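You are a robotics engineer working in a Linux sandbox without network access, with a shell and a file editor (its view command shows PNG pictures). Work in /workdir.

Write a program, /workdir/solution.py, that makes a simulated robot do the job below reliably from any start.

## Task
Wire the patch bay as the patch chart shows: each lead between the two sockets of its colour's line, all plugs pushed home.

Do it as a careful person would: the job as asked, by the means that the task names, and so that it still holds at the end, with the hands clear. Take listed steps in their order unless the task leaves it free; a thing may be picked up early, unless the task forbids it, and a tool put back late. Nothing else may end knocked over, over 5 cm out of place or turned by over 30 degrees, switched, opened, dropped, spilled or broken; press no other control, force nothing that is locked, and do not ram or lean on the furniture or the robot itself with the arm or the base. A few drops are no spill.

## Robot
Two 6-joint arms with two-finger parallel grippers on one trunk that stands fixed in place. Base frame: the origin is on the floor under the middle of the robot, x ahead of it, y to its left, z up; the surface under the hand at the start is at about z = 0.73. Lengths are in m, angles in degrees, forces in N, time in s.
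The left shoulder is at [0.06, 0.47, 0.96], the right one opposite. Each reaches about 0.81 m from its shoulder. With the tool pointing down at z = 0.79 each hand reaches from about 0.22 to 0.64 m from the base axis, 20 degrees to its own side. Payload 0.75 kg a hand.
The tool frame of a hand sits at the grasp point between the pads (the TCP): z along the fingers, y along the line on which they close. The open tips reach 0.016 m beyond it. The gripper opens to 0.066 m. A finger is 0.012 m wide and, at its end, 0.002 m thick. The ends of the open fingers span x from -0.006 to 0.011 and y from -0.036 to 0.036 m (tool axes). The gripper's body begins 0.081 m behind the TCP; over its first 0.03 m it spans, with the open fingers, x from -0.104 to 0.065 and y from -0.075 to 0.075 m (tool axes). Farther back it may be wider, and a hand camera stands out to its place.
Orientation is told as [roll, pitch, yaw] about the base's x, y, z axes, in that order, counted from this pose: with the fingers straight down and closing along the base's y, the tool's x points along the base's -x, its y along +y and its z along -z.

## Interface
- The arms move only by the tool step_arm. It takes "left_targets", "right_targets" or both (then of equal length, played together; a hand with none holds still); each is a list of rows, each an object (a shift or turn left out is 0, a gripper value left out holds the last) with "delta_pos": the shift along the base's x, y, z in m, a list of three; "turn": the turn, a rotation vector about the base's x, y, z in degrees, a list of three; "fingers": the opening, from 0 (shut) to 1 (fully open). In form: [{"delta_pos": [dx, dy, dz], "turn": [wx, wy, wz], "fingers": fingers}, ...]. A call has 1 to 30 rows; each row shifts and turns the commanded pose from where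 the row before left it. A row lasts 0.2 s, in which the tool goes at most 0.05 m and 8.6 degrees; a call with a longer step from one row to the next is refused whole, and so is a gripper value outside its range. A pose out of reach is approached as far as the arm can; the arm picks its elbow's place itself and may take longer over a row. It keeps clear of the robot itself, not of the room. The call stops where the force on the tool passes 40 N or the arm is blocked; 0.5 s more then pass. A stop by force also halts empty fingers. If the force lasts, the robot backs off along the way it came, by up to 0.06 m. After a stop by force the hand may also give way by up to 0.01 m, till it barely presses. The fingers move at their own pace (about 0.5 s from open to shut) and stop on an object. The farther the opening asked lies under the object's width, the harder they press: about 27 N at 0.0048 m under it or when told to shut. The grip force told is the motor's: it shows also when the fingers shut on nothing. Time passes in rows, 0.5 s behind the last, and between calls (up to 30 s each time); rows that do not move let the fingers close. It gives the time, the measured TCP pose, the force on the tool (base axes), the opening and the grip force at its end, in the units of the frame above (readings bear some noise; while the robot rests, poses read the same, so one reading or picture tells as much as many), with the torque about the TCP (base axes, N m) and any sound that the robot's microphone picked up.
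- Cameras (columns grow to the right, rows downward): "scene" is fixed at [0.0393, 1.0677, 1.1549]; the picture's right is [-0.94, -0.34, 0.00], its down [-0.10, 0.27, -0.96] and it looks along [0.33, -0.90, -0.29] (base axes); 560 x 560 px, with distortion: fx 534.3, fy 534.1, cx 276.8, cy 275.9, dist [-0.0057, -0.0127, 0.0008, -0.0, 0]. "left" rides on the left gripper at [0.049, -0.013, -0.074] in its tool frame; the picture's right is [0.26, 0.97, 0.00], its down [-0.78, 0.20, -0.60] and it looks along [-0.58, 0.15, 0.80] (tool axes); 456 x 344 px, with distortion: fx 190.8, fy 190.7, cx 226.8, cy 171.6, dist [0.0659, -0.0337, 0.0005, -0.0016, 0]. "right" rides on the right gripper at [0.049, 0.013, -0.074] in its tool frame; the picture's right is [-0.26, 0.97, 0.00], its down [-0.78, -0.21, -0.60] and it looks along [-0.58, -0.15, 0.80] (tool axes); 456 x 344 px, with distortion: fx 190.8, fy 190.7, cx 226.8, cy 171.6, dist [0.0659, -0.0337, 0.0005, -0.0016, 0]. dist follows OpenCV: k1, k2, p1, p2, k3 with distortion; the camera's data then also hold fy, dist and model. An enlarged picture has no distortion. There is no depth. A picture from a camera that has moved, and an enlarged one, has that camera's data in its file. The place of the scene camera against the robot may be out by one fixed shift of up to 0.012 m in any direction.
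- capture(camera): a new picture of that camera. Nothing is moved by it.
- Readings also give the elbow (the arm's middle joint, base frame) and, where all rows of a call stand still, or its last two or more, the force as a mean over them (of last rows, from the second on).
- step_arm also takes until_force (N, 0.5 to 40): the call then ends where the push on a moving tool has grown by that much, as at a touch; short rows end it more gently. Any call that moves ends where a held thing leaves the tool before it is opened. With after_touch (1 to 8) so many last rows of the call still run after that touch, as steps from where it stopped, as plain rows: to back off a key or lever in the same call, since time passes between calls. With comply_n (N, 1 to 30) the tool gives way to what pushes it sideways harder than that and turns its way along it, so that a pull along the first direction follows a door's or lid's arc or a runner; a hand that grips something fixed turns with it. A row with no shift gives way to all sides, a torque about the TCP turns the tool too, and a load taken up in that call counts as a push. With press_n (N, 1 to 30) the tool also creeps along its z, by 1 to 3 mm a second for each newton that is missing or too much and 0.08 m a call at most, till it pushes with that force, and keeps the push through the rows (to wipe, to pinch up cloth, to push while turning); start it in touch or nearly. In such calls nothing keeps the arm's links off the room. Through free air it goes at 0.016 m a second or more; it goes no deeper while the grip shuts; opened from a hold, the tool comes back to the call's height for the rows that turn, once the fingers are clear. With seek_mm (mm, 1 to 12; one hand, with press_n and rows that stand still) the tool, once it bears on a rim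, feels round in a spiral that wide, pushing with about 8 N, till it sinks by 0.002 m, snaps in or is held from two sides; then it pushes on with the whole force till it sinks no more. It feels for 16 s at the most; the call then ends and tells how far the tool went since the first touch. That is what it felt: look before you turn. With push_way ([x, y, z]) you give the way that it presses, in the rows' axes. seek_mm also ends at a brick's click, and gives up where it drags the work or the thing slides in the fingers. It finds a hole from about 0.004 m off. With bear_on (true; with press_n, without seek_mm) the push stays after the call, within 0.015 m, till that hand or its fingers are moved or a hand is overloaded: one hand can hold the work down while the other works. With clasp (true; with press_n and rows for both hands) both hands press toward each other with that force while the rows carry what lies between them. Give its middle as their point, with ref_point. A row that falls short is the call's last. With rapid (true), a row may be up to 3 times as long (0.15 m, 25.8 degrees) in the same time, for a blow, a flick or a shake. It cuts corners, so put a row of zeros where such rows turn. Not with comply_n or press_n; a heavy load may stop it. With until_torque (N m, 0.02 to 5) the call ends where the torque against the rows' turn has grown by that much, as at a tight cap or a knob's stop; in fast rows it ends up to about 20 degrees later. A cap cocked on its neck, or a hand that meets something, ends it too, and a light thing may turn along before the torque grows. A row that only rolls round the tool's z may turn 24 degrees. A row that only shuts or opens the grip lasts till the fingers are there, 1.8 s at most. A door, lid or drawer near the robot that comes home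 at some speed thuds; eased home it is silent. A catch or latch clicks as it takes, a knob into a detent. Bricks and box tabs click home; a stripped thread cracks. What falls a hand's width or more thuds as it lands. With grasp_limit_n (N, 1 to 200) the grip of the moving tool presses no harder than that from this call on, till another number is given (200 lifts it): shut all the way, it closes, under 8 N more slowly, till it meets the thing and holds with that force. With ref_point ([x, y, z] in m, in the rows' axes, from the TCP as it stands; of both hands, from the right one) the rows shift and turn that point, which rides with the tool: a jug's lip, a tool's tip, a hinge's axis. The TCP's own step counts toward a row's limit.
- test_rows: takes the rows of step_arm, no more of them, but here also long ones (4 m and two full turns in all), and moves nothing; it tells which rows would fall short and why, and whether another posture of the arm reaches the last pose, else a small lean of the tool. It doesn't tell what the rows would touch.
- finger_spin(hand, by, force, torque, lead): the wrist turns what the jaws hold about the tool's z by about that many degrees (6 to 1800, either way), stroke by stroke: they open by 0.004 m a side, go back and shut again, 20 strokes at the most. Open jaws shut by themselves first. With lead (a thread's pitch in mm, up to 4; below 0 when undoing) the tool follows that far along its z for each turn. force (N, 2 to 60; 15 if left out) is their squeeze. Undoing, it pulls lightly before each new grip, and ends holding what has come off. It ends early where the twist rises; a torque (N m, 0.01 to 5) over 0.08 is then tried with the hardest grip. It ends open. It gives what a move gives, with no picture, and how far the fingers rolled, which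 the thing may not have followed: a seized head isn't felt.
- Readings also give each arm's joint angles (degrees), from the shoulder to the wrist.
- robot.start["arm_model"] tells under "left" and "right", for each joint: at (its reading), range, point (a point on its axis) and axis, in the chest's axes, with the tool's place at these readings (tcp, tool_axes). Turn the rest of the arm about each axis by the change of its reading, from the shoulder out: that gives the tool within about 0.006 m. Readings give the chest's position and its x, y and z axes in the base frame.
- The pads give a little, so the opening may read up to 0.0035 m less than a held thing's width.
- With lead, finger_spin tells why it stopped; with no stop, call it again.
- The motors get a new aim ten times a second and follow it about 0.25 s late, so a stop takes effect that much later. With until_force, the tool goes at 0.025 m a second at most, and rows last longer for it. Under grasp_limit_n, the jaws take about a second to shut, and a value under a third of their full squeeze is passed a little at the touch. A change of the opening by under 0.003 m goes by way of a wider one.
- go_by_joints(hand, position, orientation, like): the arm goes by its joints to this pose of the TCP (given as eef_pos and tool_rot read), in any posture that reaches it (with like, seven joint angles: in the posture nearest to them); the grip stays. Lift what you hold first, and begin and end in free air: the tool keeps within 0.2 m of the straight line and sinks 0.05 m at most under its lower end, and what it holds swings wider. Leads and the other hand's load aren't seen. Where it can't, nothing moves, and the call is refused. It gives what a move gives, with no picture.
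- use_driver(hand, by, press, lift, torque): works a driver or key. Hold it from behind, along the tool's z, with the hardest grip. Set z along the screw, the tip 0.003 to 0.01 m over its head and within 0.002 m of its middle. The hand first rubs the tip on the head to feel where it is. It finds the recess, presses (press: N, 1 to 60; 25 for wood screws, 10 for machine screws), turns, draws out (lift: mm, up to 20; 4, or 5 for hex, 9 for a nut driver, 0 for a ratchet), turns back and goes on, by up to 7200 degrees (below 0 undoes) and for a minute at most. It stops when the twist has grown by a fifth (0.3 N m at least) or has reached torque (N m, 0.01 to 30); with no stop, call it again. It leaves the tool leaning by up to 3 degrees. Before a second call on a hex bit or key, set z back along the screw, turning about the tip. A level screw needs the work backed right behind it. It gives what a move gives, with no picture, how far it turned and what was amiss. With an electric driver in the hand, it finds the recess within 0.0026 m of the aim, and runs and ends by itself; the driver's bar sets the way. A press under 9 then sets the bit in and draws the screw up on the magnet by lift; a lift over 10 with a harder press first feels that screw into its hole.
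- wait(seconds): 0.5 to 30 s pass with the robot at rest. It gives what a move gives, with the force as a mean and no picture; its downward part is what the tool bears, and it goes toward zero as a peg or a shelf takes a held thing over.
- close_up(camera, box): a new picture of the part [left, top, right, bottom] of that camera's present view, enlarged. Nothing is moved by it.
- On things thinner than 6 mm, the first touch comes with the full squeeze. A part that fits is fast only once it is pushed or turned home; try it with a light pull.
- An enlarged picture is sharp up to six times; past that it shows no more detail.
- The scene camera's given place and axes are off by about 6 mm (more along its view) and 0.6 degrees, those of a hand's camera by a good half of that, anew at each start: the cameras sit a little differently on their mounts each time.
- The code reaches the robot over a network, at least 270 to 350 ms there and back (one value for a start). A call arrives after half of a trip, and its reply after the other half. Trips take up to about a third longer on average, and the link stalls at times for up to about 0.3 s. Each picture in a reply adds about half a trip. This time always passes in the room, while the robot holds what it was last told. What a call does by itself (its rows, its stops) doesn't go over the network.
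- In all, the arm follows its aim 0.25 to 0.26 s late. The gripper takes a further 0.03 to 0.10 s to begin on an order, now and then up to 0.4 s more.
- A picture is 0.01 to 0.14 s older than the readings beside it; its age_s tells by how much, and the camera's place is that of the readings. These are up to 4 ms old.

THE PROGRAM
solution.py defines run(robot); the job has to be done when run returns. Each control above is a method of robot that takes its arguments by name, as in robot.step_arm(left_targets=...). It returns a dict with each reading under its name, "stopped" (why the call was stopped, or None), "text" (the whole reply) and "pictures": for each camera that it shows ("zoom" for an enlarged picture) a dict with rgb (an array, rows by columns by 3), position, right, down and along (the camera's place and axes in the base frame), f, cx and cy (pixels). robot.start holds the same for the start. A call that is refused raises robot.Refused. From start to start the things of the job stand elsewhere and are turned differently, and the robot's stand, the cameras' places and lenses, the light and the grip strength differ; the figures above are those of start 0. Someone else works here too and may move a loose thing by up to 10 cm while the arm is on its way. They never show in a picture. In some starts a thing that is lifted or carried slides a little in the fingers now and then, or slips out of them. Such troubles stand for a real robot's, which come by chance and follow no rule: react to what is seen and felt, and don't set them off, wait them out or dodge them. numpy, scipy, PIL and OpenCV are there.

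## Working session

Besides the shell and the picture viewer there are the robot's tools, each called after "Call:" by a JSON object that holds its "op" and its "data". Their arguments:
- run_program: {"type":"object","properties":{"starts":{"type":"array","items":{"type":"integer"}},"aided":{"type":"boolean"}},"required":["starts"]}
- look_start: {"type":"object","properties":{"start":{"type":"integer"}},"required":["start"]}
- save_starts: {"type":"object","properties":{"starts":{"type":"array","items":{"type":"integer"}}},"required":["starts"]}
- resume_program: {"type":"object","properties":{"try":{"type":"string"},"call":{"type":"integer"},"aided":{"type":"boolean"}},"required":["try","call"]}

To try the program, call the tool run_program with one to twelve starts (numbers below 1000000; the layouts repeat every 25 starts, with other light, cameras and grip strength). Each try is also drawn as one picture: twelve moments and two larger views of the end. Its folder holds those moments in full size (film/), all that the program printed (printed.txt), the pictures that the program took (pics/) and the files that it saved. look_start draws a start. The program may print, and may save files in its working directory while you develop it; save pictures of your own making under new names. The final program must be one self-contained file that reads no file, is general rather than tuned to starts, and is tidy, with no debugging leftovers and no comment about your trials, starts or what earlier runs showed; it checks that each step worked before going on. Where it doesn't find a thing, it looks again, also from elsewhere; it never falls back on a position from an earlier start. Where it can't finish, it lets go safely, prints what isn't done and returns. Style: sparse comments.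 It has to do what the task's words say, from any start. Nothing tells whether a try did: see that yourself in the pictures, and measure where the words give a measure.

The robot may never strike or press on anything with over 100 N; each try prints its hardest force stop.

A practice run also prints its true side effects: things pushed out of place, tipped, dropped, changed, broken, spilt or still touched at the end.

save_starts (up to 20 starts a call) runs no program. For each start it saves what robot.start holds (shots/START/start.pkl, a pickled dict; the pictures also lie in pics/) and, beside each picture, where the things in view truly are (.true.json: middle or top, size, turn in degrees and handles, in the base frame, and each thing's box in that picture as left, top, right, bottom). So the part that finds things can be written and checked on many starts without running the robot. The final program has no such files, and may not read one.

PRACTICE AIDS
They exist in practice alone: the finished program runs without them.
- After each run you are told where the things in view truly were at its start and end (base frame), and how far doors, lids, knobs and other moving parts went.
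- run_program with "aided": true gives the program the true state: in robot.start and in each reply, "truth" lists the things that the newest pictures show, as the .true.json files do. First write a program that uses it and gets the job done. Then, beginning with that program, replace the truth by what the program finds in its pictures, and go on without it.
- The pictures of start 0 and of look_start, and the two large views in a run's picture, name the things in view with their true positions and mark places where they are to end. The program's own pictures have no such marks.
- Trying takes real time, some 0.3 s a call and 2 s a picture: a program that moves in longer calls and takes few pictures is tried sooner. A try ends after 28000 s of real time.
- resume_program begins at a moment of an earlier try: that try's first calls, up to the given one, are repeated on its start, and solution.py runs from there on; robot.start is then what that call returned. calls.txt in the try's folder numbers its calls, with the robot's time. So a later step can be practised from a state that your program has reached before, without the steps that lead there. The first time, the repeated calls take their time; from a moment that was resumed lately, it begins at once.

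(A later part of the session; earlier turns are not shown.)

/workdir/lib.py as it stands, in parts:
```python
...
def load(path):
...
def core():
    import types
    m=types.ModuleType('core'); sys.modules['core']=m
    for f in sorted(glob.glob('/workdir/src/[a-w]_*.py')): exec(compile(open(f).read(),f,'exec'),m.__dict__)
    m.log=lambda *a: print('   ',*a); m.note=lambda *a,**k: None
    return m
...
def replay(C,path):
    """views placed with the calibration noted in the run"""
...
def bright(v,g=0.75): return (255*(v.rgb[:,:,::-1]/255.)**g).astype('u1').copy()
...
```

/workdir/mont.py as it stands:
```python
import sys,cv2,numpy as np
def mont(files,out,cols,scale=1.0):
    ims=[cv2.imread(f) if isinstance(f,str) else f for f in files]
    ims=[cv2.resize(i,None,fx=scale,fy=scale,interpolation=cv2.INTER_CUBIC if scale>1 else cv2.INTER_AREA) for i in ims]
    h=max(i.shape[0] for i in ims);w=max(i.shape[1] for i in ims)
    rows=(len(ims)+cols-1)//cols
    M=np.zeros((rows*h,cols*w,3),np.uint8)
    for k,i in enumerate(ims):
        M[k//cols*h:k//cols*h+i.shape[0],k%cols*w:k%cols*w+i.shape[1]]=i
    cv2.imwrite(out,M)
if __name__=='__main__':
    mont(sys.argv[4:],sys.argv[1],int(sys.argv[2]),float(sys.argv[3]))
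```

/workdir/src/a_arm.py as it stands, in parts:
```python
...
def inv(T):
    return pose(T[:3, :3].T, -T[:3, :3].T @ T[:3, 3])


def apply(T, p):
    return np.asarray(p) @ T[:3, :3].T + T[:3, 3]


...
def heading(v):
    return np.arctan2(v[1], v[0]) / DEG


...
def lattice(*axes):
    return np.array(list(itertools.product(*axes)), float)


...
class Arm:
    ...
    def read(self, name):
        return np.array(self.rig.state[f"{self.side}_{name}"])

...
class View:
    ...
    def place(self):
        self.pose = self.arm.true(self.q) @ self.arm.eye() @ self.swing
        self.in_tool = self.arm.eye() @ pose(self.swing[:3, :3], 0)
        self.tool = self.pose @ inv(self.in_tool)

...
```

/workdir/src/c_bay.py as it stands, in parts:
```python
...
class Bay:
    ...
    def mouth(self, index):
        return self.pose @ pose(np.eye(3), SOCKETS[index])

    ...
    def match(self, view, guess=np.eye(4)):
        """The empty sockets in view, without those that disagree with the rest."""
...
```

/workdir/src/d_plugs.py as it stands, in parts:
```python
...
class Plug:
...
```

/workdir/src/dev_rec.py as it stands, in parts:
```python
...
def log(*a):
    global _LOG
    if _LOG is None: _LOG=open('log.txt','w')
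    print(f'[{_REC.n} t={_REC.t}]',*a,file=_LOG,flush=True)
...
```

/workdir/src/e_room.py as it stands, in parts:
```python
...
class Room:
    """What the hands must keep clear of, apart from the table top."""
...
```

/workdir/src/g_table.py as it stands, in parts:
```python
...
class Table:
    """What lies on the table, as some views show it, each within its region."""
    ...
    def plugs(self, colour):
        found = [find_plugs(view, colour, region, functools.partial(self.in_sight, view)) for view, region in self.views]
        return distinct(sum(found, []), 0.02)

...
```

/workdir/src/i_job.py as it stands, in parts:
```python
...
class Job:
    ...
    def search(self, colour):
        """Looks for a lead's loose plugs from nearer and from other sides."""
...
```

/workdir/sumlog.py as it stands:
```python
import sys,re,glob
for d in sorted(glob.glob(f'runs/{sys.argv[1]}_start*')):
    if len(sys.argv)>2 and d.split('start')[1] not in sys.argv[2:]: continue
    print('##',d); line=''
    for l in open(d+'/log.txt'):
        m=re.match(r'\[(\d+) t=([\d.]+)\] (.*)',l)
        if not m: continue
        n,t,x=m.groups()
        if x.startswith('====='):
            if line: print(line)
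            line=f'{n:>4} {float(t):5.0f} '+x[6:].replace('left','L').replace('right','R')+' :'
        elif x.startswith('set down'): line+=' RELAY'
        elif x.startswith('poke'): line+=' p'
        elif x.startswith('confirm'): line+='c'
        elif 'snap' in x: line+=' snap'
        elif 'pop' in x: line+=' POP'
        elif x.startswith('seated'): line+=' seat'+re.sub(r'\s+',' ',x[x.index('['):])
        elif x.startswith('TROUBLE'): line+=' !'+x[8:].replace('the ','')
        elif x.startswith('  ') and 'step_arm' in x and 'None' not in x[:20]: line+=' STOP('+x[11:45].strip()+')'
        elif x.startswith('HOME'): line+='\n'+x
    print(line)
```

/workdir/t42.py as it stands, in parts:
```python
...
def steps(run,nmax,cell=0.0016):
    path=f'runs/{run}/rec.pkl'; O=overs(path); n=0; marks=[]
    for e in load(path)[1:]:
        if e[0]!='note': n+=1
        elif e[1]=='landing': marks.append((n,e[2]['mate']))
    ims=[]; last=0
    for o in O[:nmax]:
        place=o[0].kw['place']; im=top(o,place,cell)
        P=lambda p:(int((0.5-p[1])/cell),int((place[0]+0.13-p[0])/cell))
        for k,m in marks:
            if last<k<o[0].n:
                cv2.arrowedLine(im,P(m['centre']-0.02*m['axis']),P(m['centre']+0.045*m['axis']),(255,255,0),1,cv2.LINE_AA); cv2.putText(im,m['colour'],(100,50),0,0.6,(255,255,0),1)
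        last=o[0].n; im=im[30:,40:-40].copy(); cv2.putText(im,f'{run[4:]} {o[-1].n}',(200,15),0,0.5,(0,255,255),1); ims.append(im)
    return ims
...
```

```bash
cd /workdir && python3 sumlog.py 011 && ls runs/011_start0 runs/011_start0/film | head -50
```

```text
## runs/011_start0
  47    64 purple 5 R -56 30 0 : RELAY STOP(stopped in row 22 (right hand): t) RELAY STOP(stopped in row 5 (right hand): th) !right hand was stopped on its way
  65    95 orange 7 L -51 22 0 : p pc snap seat[-14. 0.] 0.95 0.86
 107   165 blue 1 R -15 22 0 : RELAY
 126   197 blue 1 L -74 22 0 : pc snap seat[-15. 0.5] 0.96 0.87
 158   250 white 3 L -43 22 10 : pc snap seat[-14. 0.] 0.92 0.57
 194   311 green 4 L -72 22 0 : pc pc snap seat[-14.5 0.5] 0.96 0.86
 236   382 red 2 L -69 22 0 : pc snap seat[-15.5 0. ] 0.93 0.83
 267   432 yellow 0 R -17 22 0 : RELAY
 286   464 yellow 0 L -70 22 0 : pc snap seat[-15.5 0. ] 0.94 0.77
 319   518 purple 5 R -62 22 0 : pc snap seat[-14.5 0. ] 0.95 0.85
 351   575 purple 15 R -56 22 0 : STOP(stopped in row 2 (right hand): th) !purple plug is not in fingers
 368   600 yellow 9 L -68 22 0 : pc snap seat[-15.5 0.5] 0.96 0.84 !red plug is out of reach
 438   710 purple 15 L -40 30 0 : RELAY
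 458   747 purple 15 L -30 30 0 : !purple plug is not where it was
 466   757 purple 15 L -11 22 0 : !purple plug is not where it was
 474   770 green 10 L -53 22 -20 : pc snap seat[-17. 0.] 0.98 0.77
 510   838 white 13 L -71 22 0 : pc snap seat[-14.5 0.5] 0.89 0.39
 544   890 blue 11 L -60 22 -10 : pc pc snap seat[-14. 0.] 0.96 0.8 !orange plug is out of reach
 598   977 red 8 L 73 22 30 : !red plug is not where it was
 610   998 purple 15 R 2 22 20 : !purple plug is not where it was !orange plug is out of reach
 633  1040 red 8 L 85 15 30 : !red plug is not where it was
 645  1061 purple 15 R 15 15 20 : !purple plug is not where it was !orange plug is out of reach
 668  1104 red 8 L 102 30 30 : !red plug is not where it was
 680  1125 purple 15 L 27 30 10 : !purple plug is not where it was !orange plug is out of reach
 700  1154 red 8 L 126 22 30 : !red plug is not where it was !orange plug is out of reach
 722  1189 red 8 L 39 30 10 : !red plug is not where it was !orange plug is out of reach
HOME [0, 1, 2, 3, 4, 5, 7, 9, 10, 11, 13] setbacks {'purple': 6.25, 'orange': 6, 'blue': 0, 'white': 0, 'green': 0, 'red': 6, 'yellow': 0}
## runs/011_start13
  51    70 red 2 L -63 22 0 : pc snap seat[-14. 0.] 0.94 0.88
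  82   121 blue 1 R -19 22 0 : RELAY
 101   156 blue 1 L -66 15 0 : pc snap seat[-14.5 0. ] 0.97 0.88
 132   209 orange 7 L -3 22 10 : RELAY
 152   246 orange 7 R -51 15 0 : RELAY
 170   276 orange 7 R -55 15 0 : RELAY
 188   304 orange 7 R -51 22 0 : !orange plug is not where it was
 196   317 purple 5 R -62 22 -10 : pc snap seat[-15. 0.] 0.96 0.86
 230   374 white 3 L -55 22 0 : !white plug is not where it was
 238   386 green 4 L -64 30 0 : RELAY !plug has slid in fingers
 262   437 green 4 L -59 30 0 : pc snap seat[-14. 0.] 0.97 0.81
 294   496 yellow 0 R -9 22 0 : RELAY
 313   531 yellow 0 L -57 22 0 : pc snap seat[-15.5 -0.5] 0.96 0.73
 344   584 white 3 L -36 30 0 : !fingers did not close well on white plug
 359   607 orange 7 L 7 22 0 : RELAY
 378   641 orange 7 R -72 22 0 : pc snap seat[-14. 0.] 0.95 0.82
 410   698 white 3 L -32 15 0 : RELAY STOP(stopped in row 4 (left hand): the)
 429   731 white 3 L -74 22 0 : p pc snap seat[-16. 0.] 0.95 0.52
 467   798 white 13 L -51 30 0 : STOP(stopped in row 7 (left hand): the) RELAY !left hand was stopped on its way
 486   828 orange 12 R -65 22 0 : pc snap seat[-14.5 -0.5] 0.98 0.71
 520   882 yellow 9 L -72 22 0 : pc snap seat[-15.5 0.5] 1.0 0.77
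 554   937 green 10 L -45 30 10 : STOP(stopped in row 8 (left hand): the) RELAY POP STOP(stopped in row 2 (left hand): the) !left hand was stopped on its way !no loose green plug was found !no loose green plug was found !no loose green plug was found !no loose purple plug was found
 760  1273 white 13 R -50 30 -20 : RELAY !plug is no longer in fingers
 783  1318 white 13 R -60 22 0 : pc snap seat[-15. 0.] 0.84 0.47
 814  1369 blue 11 L -43 22 -20 : pc snap seat[-15. 0.5] 0.99 0.78
 849  1422 red 8 L -80 22 0 : pc snap seat[-14.5 0. ] 0.99 0.8 !no loose purple plug was found !no loose green plug was found !no loose purple plug was found !no loose green plug was found !no loose purple plug was found !no loose purple plug was found !no loose purple plug was found
HOME [0, 1, 2, 3, 4, 5, 7, 8, 9, 11, 12, 13] setbacks {'red': 0, 'blue': 0, 'orange': 0, 'purple': 6, 'white': 0, 'green': 6, 'yellow': 0}
## runs/011_start2
  43    60 yellow 0 R -48 30 0 : p pc snap seat[-13. 1.] 0.94 0.79
  81   128 red 2 L -41 30 0 : p p pc snap seat[-14.5 0. ] 0.95 0.82
 127   208 green 4 L 6 22 0 : RELAY
 146   241 green 4 R -75 22 0 : pc snap seat[-14.5 0. ] 0.97 0.81
 179   299 blue 1 R -53 22 -20 : RELAY !plug has slid in fingers
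 204   351 blue 1 R -64 30 0 : pc snap seat[-14. 0.5] 0.97 0.77
 235   406 orange 7 L -7 15 0 : RELAY
 254   437 orange 7 R -67 22 0 : pc snap seat[-15. 0.] 0.97 0.81
 287   496 white 3 R -67 22 0 : pc snap seat[-13.5 0.5] 0.9 0.61
 322   557 purple 5 R -64 22 -10 : p pc snap seat[-14.5 0.5] 0.96 0.87
 364   629 purple 15 R -78 22 0 : pc snap seat[-14. -0.5] 0.97 0.86 !white plug is out of reach
 406   693 orange 12 R -51 22 10 : pc snap seat[-13.5 0. ] 0.98 0.78
 470   803 blue 11 R 27 -15 0 : !blue plug is not where it was !white plug is out of reach
 488   833 green 10 R -49 22 10 : !green plug is not where it was
 525   897 blue 11 R 45 -15 10 : !blue plug is not where it was !white plug is out of reach
 546   935 red 8 R -49 30 0 : !fingers did not close well on red plug
 561   958 green 10 R -9 15 10 : !green plug is not where it was
 598  1022 blue 11 R -12 22 0 : !blue plug is not where it was
 616  1050 white 13 R -13 15 0 : !white plug is not where it was
 629  1075 yellow 9 L -25 22 0 : !yellow plug is not where it was
 637  1083 red 8 R -47 30 0 : RELAY
 657  1116 red 8 L -71 22 0 : pc snap seat[-15. 0.5] 0.99 0.78 !yellow plug is out of reach
 694  1167 green 10 R -17 30 10 : !green plug is not where it was
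 707  1194 blue 11 R -6 30 0 : !blue plug is not where it was
 725  1222 white 13 R -1 22 0 : !white plug is not where it was !yellow plug is out of reach
 738  1241 green 10 R 22 22 20 : RELAY STOP(stopped in row 3 (right hand): th) !socket was not seen
 762  1280 green 10 R -30 15 0 : !green plug is not where it was !no loose green plug was found !yellow plug is out of reach
 845  1416 blue 11 R -32 22 0 : !blue plug is not where it was
 861  1446 white 13 R 12 22 -10 : !white plug is not where it was
 870  1464 yellow 9 L -32 30 0 : !fingers did not close well on yellow plug
 914  1538 blue 11 R -28 22 10 : !blue plug is not where it was !yellow plug is out of reach
HOME [0, 1, 2, 3, 4, 5, 7, 8, 12, 15] setbacks {'yellow': 6, 'red': 0, 'green': 6, 'blue': 6, 'orange': 0, 'white': 6, 'purple': 0}
## runs/011_start20
  49    71 yellow 0 R -10 22 0 : RELAY
  68   111 yellow 0 L -63 22 0 : pc snap seat[-14.5 0.5] 0.95 0.77
 101   169 orange 7 L -7 22 0 : !orange plug is not in fingers
 118   199 white 3 L -69 22 0 : pc snap seat[-14.5 0. ] 0.94 0.64
 150   256 green 4 L -67 22 0 : pc snap seat[-14.5 0. ] 0.95 0.84
 182   311 purple 5 R -57 22 -10 : pc snap seat[-14.5 0.5] 0.96 0.83
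 215   370 red 2 L -79 22 0 : pc snap seat[-15.5 0. ] 0.96 0.82
 248   428 blue 1 R -16 22 0 : RELAY
 267   465 blue 1 L -56 22 0 : pc snap seat[-15. 0.] 0.98 0.81
 299   521 orange 7 L 13 15 0 : !fingers did not close well on orange plug
 314   543 orange 7 L 26 30 0 : RELAY
 333   578 orange 7 R -75 22 0 : RELAY
 351   606 orange 7 R -64 22 0 : pc snap seat[-14.5 0. ] 0.95 0.8
 382   663 orange 12 R -57 22 0 : !fingers did not close well on orange plug
 397   689 blue 11 L -78 22 0 : pc snap seat[-14. 0.5] 0.96 0.86
 429   740 red 8 L -65 22 0 : pc snap seat[-16. 0.] 0.99 0.76
 462   794 purple 15 R -64 22 0 : RELAY
 480   823 purple 15 R -70 22 0 : pc snap seat[-14. 0.5] 0.95 0.87
 513   876 green 10 L 9 -15 0 : RELAY
 532   914 green 10 L -75 15 0 : pc snap seat[-15. 0.] 0.96 0.83
 564   966 white 13 L -57 30 0 : pc snap seat[-15. 1.] 0.88 0.4
 596  1019 yellow 9 L -68 22 0 : pc snap seat[-15. 0.5] 0.99 0.78
 629  1074 orange 12 R -47 30 0 : pc snap seat[-14. 0.] 0.98 0.68
HOME [0, 1, 2, 3, 4, 5, 7, 8, 9, 10, 11, 12, 13, 15] setbacks {'yellow': 0, 'orange': 0, 'white': 0, 'green': 0, 'purple': 0, 'red': 0, 'blue': 0}
## runs/011_start4
  45    62 orange 7 L -43 30 -10 : pc snap seat[-13. 0.5] 0.98 0.76
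  78   118 white 3 L -76 22 0 : pc snap seat[-13.5 0.5] 0.95 0.57
 111   174 green 4 L -77 22 0 : pc snap seat[-14. 0.] 0.96 0.87
 144   230 blue 1 R -14 22 0 : RELAY
 163   265 blue 1 L -62 22 0 : pc snap seat[-14.5 0. ] 0.98 0.83
 196   319 purple 5 R -32 15 -20 : p pc pc snap seat[-13.5 0. ] 0.98 0.86
 243   404 red 2 L -78 22 0 : pc snap seat[-15. 0.] 0.94 0.85
 277   459 yellow 0 R -8 22 0 : RELAY
 296   494 yellow 0 L -65 22 0 : pc snap seat[-16. 0.] 0.95 0.75
 330   554 yellow 9 L -70 22 0 : pc snap seat[-15. 0.5] 0.96 0.85
 362   605 red 8 L -61 22 0 : !fingers did not close well on red plug
 377   631 purple 15 R -78 22 0 : pc snap seat[-14. 0.] 0.97 0.85
 408   680 blue 11 L -77 22 0 : pc snap seat[-14.5 0.5] 0.98 0.8
 438   726 green 10 L -52 22 0 : !fingers did not close well on green plug
 453   747 red 8 L -58 15 -10 : pc snap seat[-15.5 0.5] 0.99 0.78
 487   799 white 13 L -66 30 0 : STOP(stopped in row 2 (left hand): the) !white plug is not in fingers
 504   822 green 10 L -53 22 0 : !green plug is not in fingers
 521   845 orange 12 L -59 22 0 : !orange plug is not where it was
 531   858 white 13 L -41 30 -10 : RELAY
 550   888 white 13 L -71 22 0 : pc snap seat[-15.5 0. ] 0.92 0.38
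 582   939 orange 12 L -51 22 10 : !fingers did not close well on orange plug
 598   962 green 10 L -45 22 -10 : RELAY
 617   992 green 10 L -74 22 0 : pc snap seat[-14. 0.5] 0.97 0.83
 649  1043 orange 12 L -32 30 0 : !orange plug cannot be gripped that way
 659  1056 orange 12 L -20 22 -10 : p pc pc STOP(stopped in row 4 (left hand): the) STOP(stopped in row 4 (left hand): the) STOP(stopped in row 4 (left hand): the) seat[-31. 1.5] 0.94 0.79 STOP(stopped in row 4 (left hand): the) STOP(stopped in row 4 (left hand): the) STOP(stopped in row 4 (left hand): the) seat[-30. 1.5] 0.97 0.77 STOP(stopped in row 4 (left hand): the) STOP(stopped in row 4 (left hand): the) STOP(stopped in row 4 (left hand): the) seat[-30. 1.5] 0.97 0.74 STOP(stopped in row 4 (left hand): the) STOP(stopped in row 4 (left hand): the) !plug has slid in fingers
HOME [0, 1, 2, 3, 4, 5, 7, 8, 9, 10, 11, 13, 15] setbacks {'orange': 4, 'white': 0, 'green': 0, 'blue': 0, 'purple': 0, 'red': 0, 'yellow': 0}
## runs/011_start9
  47    65 red 2 L -61 22 0 : pc snap seat[-14.5 0. ] 0.95 0.87
  78   117 yellow 0 R -29 22 0 : p p pc snap seat[-15. 0.] 0.96 0.75
 125   199 blue 1 R -58 22 0 : pc snap seat[-13.5 0. ] 0.98 0.82
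 157   254 green 4 L -45 22 0 : RELAY
 176   289 green 4 L -49 22 0 : pc snap seat[-15. -0.5] 0.96 0.82
 207   343 purple 5 R -64 22 0 : pc snap seat[-14.5 0. ] 0.98 0.85
 241   400 orange 7 L -5 22 -10 : RELAY
 261   434 orange 7 R -51 22 0 : RELAY STOP(stopped in row 5 (right hand): th) !right hand was stopped on its way
 278   459 orange 7 R -41 30 10 : RELAY
 298   497 orange 7 R -58 22 0 : pc snap seat[-15. 0.] 0.96 0.78
 332   558 white 3 R -48 22 0 : !fingers did not close well on white plug
 348   592 white 3 R -29 15 0 : pc snap seat[-14.5 0. ] 0.9 0.63
 381   656 white 13 R -61 22 0 : !white plug is not in fingers
 398   690 orange 12 R -58 22 0 : pc snap seat[-15.5 -0.5] 0.99 0.71
 429   739 purple 15 R -56 22 0 : pc snap seat[-15. 0.] 0.93 0.89
 460   796 green 10 R -28 30 0 : p pc snap seat[-16. 0.] 0.97 0.78 !no loose blue plug was found
 545   934 white 13 R -23 22 20 : !white plug is not where it was
 553   946 yellow 9 L -46 22 0 : RELAY !plug has slid in fingers
 575   986 yellow 9 L -39 22 -10 : !yellow plug is not in fingers
 593  1014 yellow 9 L -31 22 0 : pc seat[-16. 1.5] 0.99 0.74
 630  1074 red 8 L -65 22 0 : pc pc seat[-16. 3.] 0.89 0.73 !no loose blue plug was found
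 717  1215 white 13 R -56 22 0 : !white plug is not where it was !no loose blue plug was found
 771  1304 white 13 R -37 15 0 : !white plug is not where it was !no loose blue plug was found
 825  1393 white 13 R -22 22 10 : !white plug is not where it was !no loose blue plug was found
 881  1484 white 13 R -10 30 10 : !white plug is not where it was !no loose blue plug was found
HOME [0, 1, 2, 3, 4, 5, 7, 8, 9, 10, 12, 15] setbacks {'red': 0, 'yellow': 0, 'blue': 6, 'green': 0, 'purple': 0, 'orange': 0, 'white': 6}
runs/011_start0:
calls.txt
film
film.png
log.txt
pics
printed.txt
rec.pkl
solution.py

runs/011_start0/film:
00_0s.png
01_38s.png
02_91s.png
03_129s.png
04_187s.png
05_291s.png
06_405s.png
07_626s.png
08_732s.png
09_858s.png
10_1061s.png
11_1239s.png
```

```bash
cd /workdir && python3 top.py v/a.png 2 011_start0:0,L 011_start2:0,L 011_start13:0,L 011_start20:0,L
```

```text
(no output)
```

View /workdir/v/a.png

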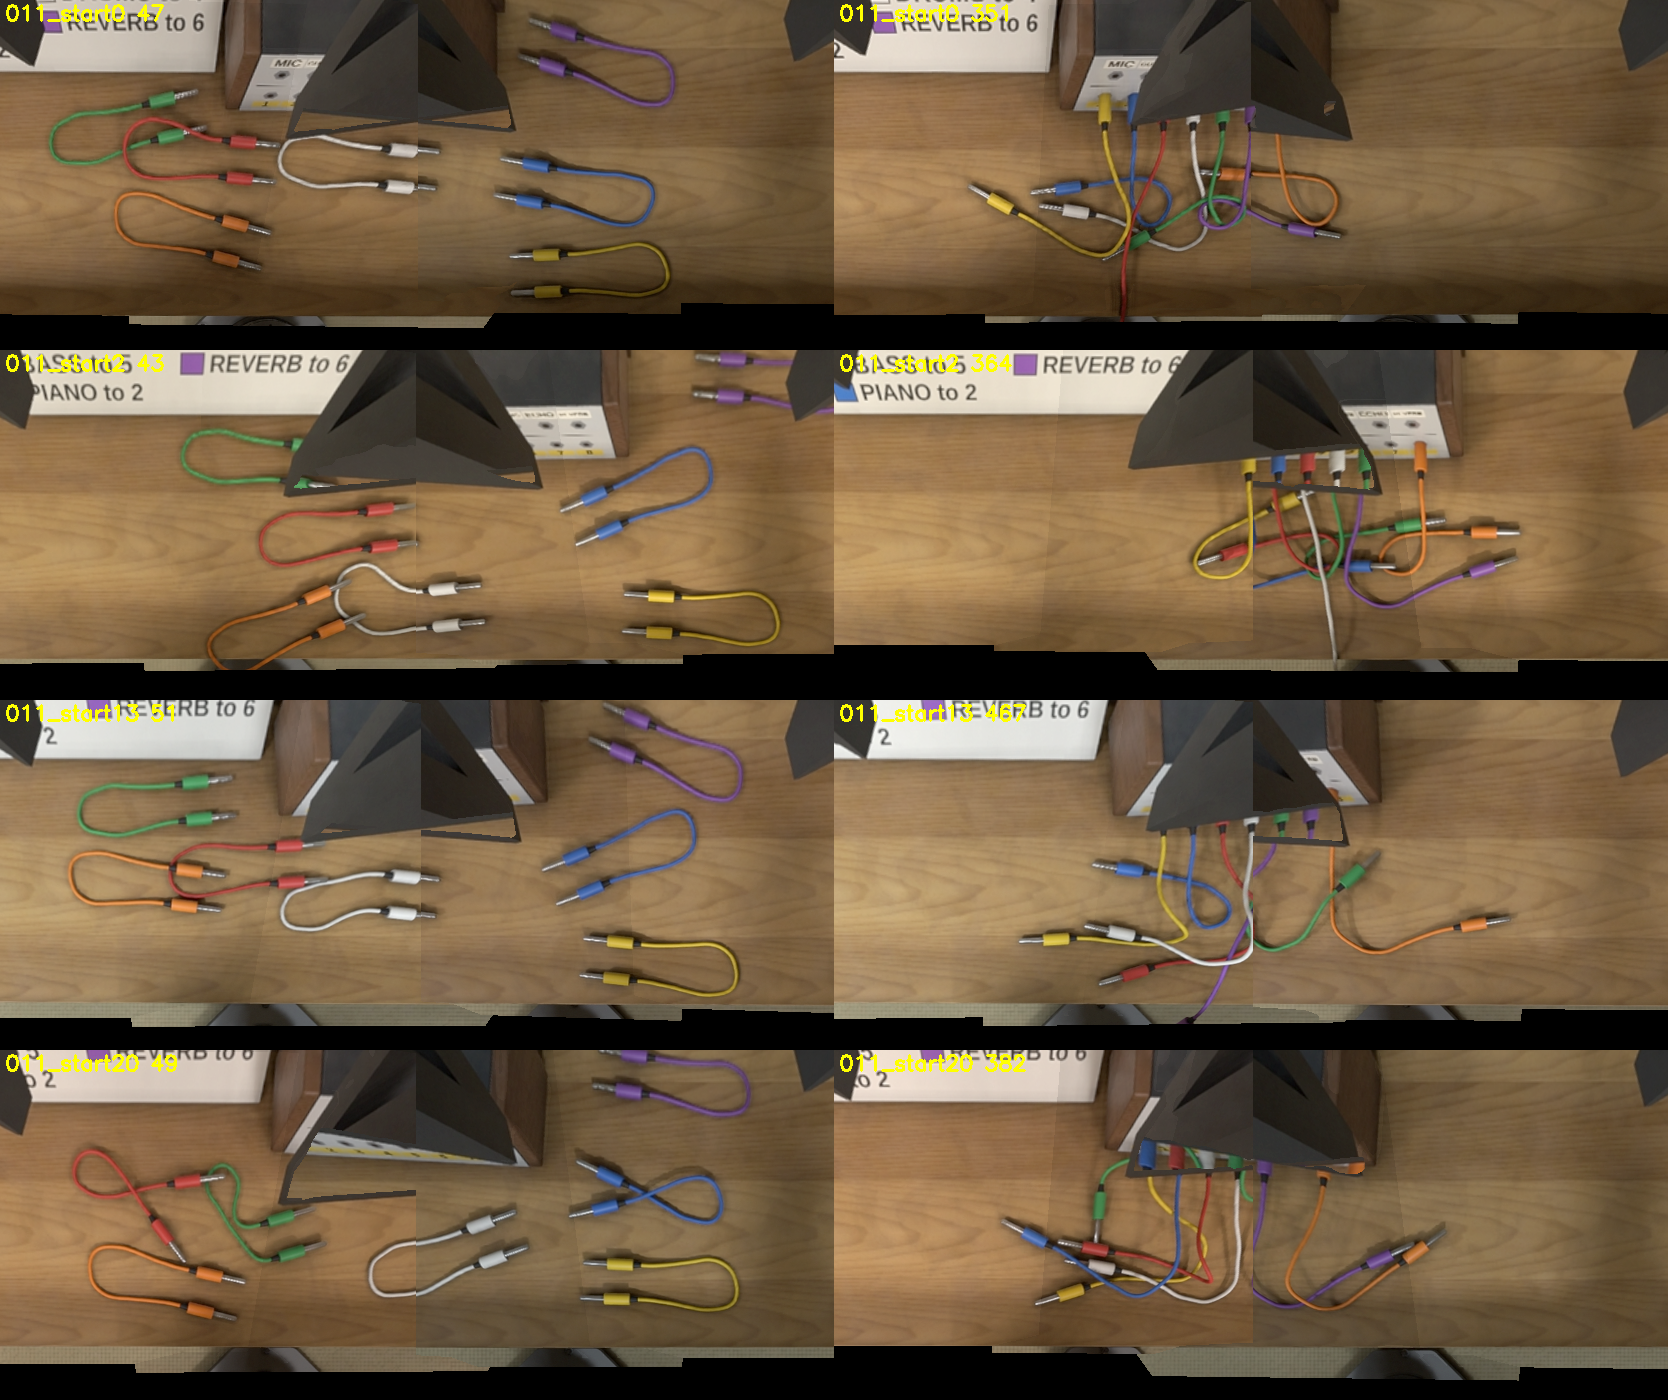

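```bash
cd /workdir && cat t42.py && cat > t43.py <<'E'
from lib import *
import sys
C=core(); C.log=lambda *a:None
for run in sys.argv[1:]:
    path=f'runs/{run}/rec.pkl'; L=load(path); rig,bay,V=replay(C,path); room=C.Room(rig,bay)
    O=[v for v in V if v.tag=='over']; O=[O[i:i+4] for i in range(0,len(O)-3,4)]
    def table(o):
        x=o[0].kw['place'][0]; regs=[C.lattice((x-0.26,x+0.17),np.multiply(ys,s),[C.TABLE]) for s in (1,-1) for ys in ((-0.05,0.26),(0.2,0.52))]
        return C.Table(room,list(zip(o,regs)))
    n=0; steps=[]
    for e in L[1:]:
        if e[0]!='note': n+=1; continue
        if e[1]=='step': steps.append(dict(e[2],n=n))
        if e[1]=='landing': steps[-1]['mate']=e[2]['mate']
        if e[1]=='after': steps[-1]['after']=n
    print('##',run,bay.place)
    for s in steps:
        if s['sock']>7 or 'after' not in s: continue
        before=[o for o in O if o[-1].n<=s['n']][-1]; after=[o for o in O if o[0].n>s['after']][0]
        p=C.Plug(**s['plug']); others=[q for q in table(before).plugs(s['colour']) if np.linalg.norm(q.centre-p.centre)>0.02]
        rel=lambda q:(C.apply(C.inv(bay.mouth(s['sock'])),q.centre)[:2]*1000).round().astype(int).tolist()+[round(C.heading(q.axis)-bay.place[3]/C.DEG)]
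        h=''
        if others:
            d=others[0].centre-p.centre; h=f"mate rel {d@p.axis*1000:.0f},{np.cross(p.axis,d)[2]*1000:.0f} dh {(C.heading(others[0].axis)-C.heading(p.axis)+180)%360-180:.0f}"
        m=table(after).plugs(s['colour'])
        print(f"{s['colour']:7}{s['sock']} {s['side'][0]} from {rel(p)} {h:28} plan {rel(C.Plug(**s['mate'])) if 'mate' in s else None} -> {rel(m[0]) if m else None}")
E
python3 t43.py 011_start0 011_start2 011_start4 011_start9 011_start13 011_start20
```

```text
from top import *
def steps(run,nmax,cell=0.0016):
    path=f'runs/{run}/rec.pkl'; O=overs(path); n=0; marks=[]
    for e in load(path)[1:]:
        if e[0]!='note': n+=1
        elif e[1]=='landing': marks.append((n,e[2]['mate']))
    ims=[]; last=0
    for o in O[:nmax]:
        place=o[0].kw['place']; im=top(o,place,cell)
        P=lambda p:(int((0.5-p[1])/cell),int((place[0]+0.13-p[0])/cell))
        for k,m in marks:
            if last<k<o[0].n:
                cv2.arrowedLine(im,P(m['centre']-0.02*m['axis']),P(m['centre']+0.045*m['axis']),(255,255,0),1,cv2.LINE_AA); cv2.putText(im,m['colour'],(100,50),0,0.6,(255,255,0),1)
        last=o[0].n; im=im[30:,40:-40].copy(); cv2.putText(im,f'{run[4:]} {o[-1].n}',(200,15),0,0.5,(0,255,255),1); ims.append(im)
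    return ims
if __name__=='__main__':
    mont(sum([steps(r,int(sys.argv[1])) for r in sys.argv[2:]],[]),'v/a.png',3,1.0)
## 011_start0 [0.4544 0.0673 0.7857 0.001 ]
orange 7 l from [-139, 267, -103] mate rel -2,-43 dh -0        plan [-162, 152, 120] -> [-106, 68, 90]
blue   1 l from [-147, -88, 51] mate rel -165,-152 dh -98    plan [-155, 220, 110] -> [-99, 68, 95]
white  3 l from [-90, -61, -94] mate rel 4,42 dh -1          plan [-136, 226, 105] -> [-129, 133, 70]
green  4 l from [9, 256, -76] mate rel -0,-44 dh -1        plan [-155, 221, 110] -> [-159, 88, 118]
red    2 l from [-43, 99, -86] mate rel -1,-38 dh 1         plan [-155, 220, 110] -> None
yellow 0 l from [-161, -200, 31] mate rel -42,3 dh -171       plan [-115, 231, 100] -> [-115, 119, 59]
purple 5 r from [-100, -516, 41] mate rel 2,20 dh -12         plan [-34, -232, -80] -> [-145, -79, -100]
## 011_start2 [ 0.4917 -0.0926  0.7857  0.0145]
yellow 0 r from [-166, -312, 88] mate rel 1,46 dh -2          plan [-139, -226, -106] -> [-122, -91, -100]
red    2 l from [-60, 92, -85] mate rel 2,-44 dh 2          plan [-113, 232, 99] -> [-179, 152, 94]
green  4 r from [-172, 15, -88] mate rel -226,99 dh 126      plan [-159, -220, -111] -> [-131, -93, -88]
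blue   1 r from [-159, -401, -39] mate rel -67,115 dh 42       plan [-165, -184, -116] -> [-152, -100, -92]
orange 7 r from [-174, 114, -85] mate rel -145,133 dh 84      plan [-120, -230, -101] -> [-1, 4, 4]
white  3 r from [-202, 38, -90] mate rel -10,89 dh 29        plan [-159, -219, -111] -> [154, 146, 166]
purple 5 r from [69, -235, 85] mate rel 0,-44 dh 0          plan [-139, -226, -106] -> [-136, -134, -73]
## 011_start4 [ 0.4941  0.0647  0.7863 -0.0322]
orange 7 l from [-201, 325, -68] mate rel 0,44 dh -1          plan [-123, 230, 102] -> [-150, 149, 83]
white  3 l from [-175, 55, -98] mate rel -1,45 dh 0          plan [-163, 218, 112] -> [-131, 133, 71]
green  4 l from [-24, 238, -88] mate rel -0,44 dh 1          plan [-162, 218, 112] -> [-153, 134, 75]
blue   1 l from [-156, -146, 31] mate rel -51,-135 dh -45     plan [-167, 183, 117] -> [-139, 82, 77]
purple 5 r from [109, -186, 107] mate rel -0,-44 dh 0         plan [-88, -235, -93] -> [-118, -128, -50]
red    2 l from [-110, 183, -70] mate rel 1,44 dh -1          plan [-124, 230, 102] -> [-149, 133, 77]
yellow 0 l from [-191, -151, 108] mate rel -256,66 dh 146      plan [-123, 230, 102] -> [-130, 139, 63]
## 011_start9 [ 0.483  -0.0475  0.7863 -0.0069]
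red    2 l from [-89, 170, -89] mate rel -0,44 dh 0          plan [-56, 234, 85] -> [-108, 126, 57]
yellow 0 r from [-146, -305, 93] mate rel 2,45 dh -4          plan [-144, -193, -110] -> [-172, -87, -112]
blue   1 r from [-68, -270, 96] mate rel -0,44 dh -1         plan [-135, -228, -105] -> [-144, -115, -84]
green  4 l from [-82, 309, -129] mate rel -126,-140 dh -78    plan [-78, 234, 90] -> [-162, 127, 75]
purple 5 r from [6, -208, 63] mate rel 1,-44 dh 0          plan [-115, -231, -100] -> [-122, -133, -67]
orange 7 r from [-75, -162, 60] mate rel -132,-139 dh -84    plan [7, -220, -70] -> [1, 8, -3]
white  3 r from [-124, -59, 73] mate rel -154,69 dh 3        plan [-94, -234, -95] -> [-140, -162, 103]
## 011_start13 [0.4883 0.0046 0.7858 0.0454]
red    2 l from [-82, 102, -89] mate rel 0,44 dh 1           plan [-153, 190, 112] -> [-163, 159, 90]
blue   1 l from [-181, -38, 79] mate rel -209,-118 dh -115   plan [-64, 235, 87] -> [-132, 174, 73]
purple 5 r from [54, -205, 64] mate rel 0,-44 dh 0          plan [-45, -233, -83] -> [-101, -121, -50]
green  4 l from [-127, 430, 50] mate rel -94,-131 dh -58     plan [-23, 230, 77] -> [-126, 144, 68]
yellow 0 l from [-179, -69, 75] mate rel -201,-122 dh -113   plan [-125, 229, 102] -> [-157, 148, 82]
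orange 7 r from [-188, 15, -70]                              plan [-127, -229, -103] -> [-152, -152, -83]
white  3 l from [-64, 193, 11] mate rel -166,-161 dh 67     plan [-64, 235, 87] -> [-143, 142, 74]
## 011_start20 [ 0.475   0.0131  0.7858 -0.0579]
yellow 0 l from [-165, -59, 46] mate rel -84,-12 dh -172     plan [-186, 207, 118] -> [-196, 151, 93]
white  3 l from [-115, -128, -67] mate rel -0,44 dh 0          plan [-104, 203, 98] -> [-132, 166, 59]
green  4 l from [-81, 164, -70] mate rel 0,-44 dh 0          plan [-88, 236, 93] -> [-99, 216, 156]
purple 5 r from [95, -213, 85] mate rel -0,-44 dh -1        plan [-103, -232, -97] -> [-111, -126, -62]
red    2 l from [-104, 235, -139] mate rel -20,45 dh 54        plan [-88, 235, 93] -> [-119, 119, 80]
blue   1 l from [-181, -6, 54]                              plan [-88, 235, 93] -> [-110, 158, 65]
orange 7 r from [-148, -90, -45]                              plan [-21, -228, -77] -> [-101, -102, -51]
```

```bash
cd /workdir && cat mont.py && cat > t44.py <<'E'
from lib import *
from mont import mont
import sys,re
C=core(); C.log=lambda *a:None
ims=[]
for spec in sys.argv[2:]:
    run,ns=spec.split(':'); rig,bay,V=replay(C,f'runs/{run}/rec.pkl')
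    lines=open(f'runs/{run}/log.txt').read().split('\n')
    for n in map(int,ns.split(',')):
        vs=[v for v in V if v.n>n]; k=next(i for i,v in enumerate(vs) if v.tag=='over'); vs=vs[:k][:3]
        for v in vs:
            im=cv2.resize(bright(v),(456,344),interpolation=cv2.INTER_AREA); cv2.putText(im,f"{run[4:]} {v.n} {v.tag} {v.kw.get('colour')}",(5,18),0,0.6,(0,255,255),2); ims.append(im)
        ims+=[np.zeros_like(im)]*(3-len(vs))
        print('#',run,n)
        for l in lines:
            m=re.match(r'\[(\d+) t',l)
            if m and n<=int(m[1])<=vs[-1].n+1 and not re.search('costs|plugs|trouble|finger room',l): print('  ',re.sub(r'\s+',' ',l)[:170])
mont(ims,'v/a.png',3,1.0)
E
python3 t44.py 3 011_start4:362,438,487,504,582
```

```text
import sys,cv2,numpy as np
def mont(files,out,cols,scale=1.0):
    ims=[cv2.imread(f) if isinstance(f,str) else f for f in files]
    ims=[cv2.resize(i,None,fx=scale,fy=scale,interpolation=cv2.INTER_CUBIC if scale>1 else cv2.INTER_AREA) for i in ims]
    h=max(i.shape[0] for i in ims);w=max(i.shape[1] for i in ims)
    rows=(len(ims)+cols-1)//cols
    M=np.zeros((rows*h,cols*w,3),np.uint8)
    for k,i in enumerate(ims):
        M[k//cols*h:k//cols*h+i.shape[0],k%cols*w:k%cols*w+i.shape[1]]=i
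    cv2.imwrite(out,M)
if __name__=='__main__':
    mont(sys.argv[4:],sys.argv[1],int(sys.argv[2]),float(sys.argv[3]))
# 011_start4 362
   [362 t=605.0] ===== red 8 left -61 22 0
   [364 t=611.6] hover [1. 2. 0.] -0.8 0.9
   [366 t=613.7] hover [ 0.5 -1.25 0. ] 3.0 0.75
   [366 t=613.7] triangulated [-1.094 0.42 1.5 ] -7.5 0.82
   [367 t=616.6] down [-1.442 -4.594 -0.571] 1.0698615160449343
   [368 t=622.5] shut 0.6806476915409698 0.0252
# 011_start4 438
   [438 t=726.3] ===== green 10 left -52 22 0
   [440 t=732.6] hover [0.75 2.75 0. ] -2.2 0.6
   [442 t=734.7] hover [0.25 0.75 0. ] -0.0 0.73
   [442 t=734.7] triangulated [0. 0. 0.] -7.5 0.67
   [443 t=737.5] down [ 0.495 -8.27 -7.456] 6.727791969646124
   [444 t=738.8] shut 11.481840792020748 0.0029
# 011_start4 487
   [487 t=798.8] ===== white 13 left -66 30 0
   [489 t=804.9] hover [1.75 2.5 0. ] -1.0 0.56
   [491 t=806.8] hover [0.5 1. 0. ] 0.7 0.51
   [491 t=806.8] triangulated [ 0. -0.5 0. ] -2.5 0.52
   [492 t=809.6] down [-9.494 -7.247 -8.997] 12.538791945627569
   [493 t=810.9] shut 9.580216864540025 0.0106
   [494 t=812.3] step_arm stopped in row 2 (left hand): the held thing left the tool; the commanded pose is now the measured one []
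   [495 t=812.3] lifted 0.42 [19.867 -1.933 13.554] 65.0 0.0 False
# 011_start4 504
   [504 t=821.7] ===== green 10 left -53 22 0
   [506 t=827.5] hover [3.25 7. 0. ] -1.5 0.61
   [508 t=829.4] hover [-1.5 -2. 0. ] 0.3 0.58
   [508 t=829.4] triangulated [-0.794 -3.031 1.5 ] -10.0 0.69
   [509 t=832.3] down [ 0.926 -5.176 -9.234] 8.214361980996676
   [510 t=833.6] shut 8.919760403754417 0.0114
   [512 t=834.8] lifted 0.45 [ 1.29 0.112 21.826] 26.2 0.0105 False
# 011_start4 582
   [582 t=938.9] ===== orange 12 left -51 22 10
   [584 t=946.2] hover [ 2.75 -0.75 0. ] -0.2 0.52
   [586 t=948.0] hover [ 0.5 -2.25 0. ] -1.5 0.49
   [586 t=948.0] triangulated [ 0.063 -1.533 -3. ] 15.0 0.52
   [588 t=952.2] down [ 0.312 2.513 -1.433] 1.6297988368090266
   [589 t=953.5] shut 0.4540759835111041 0.003
```

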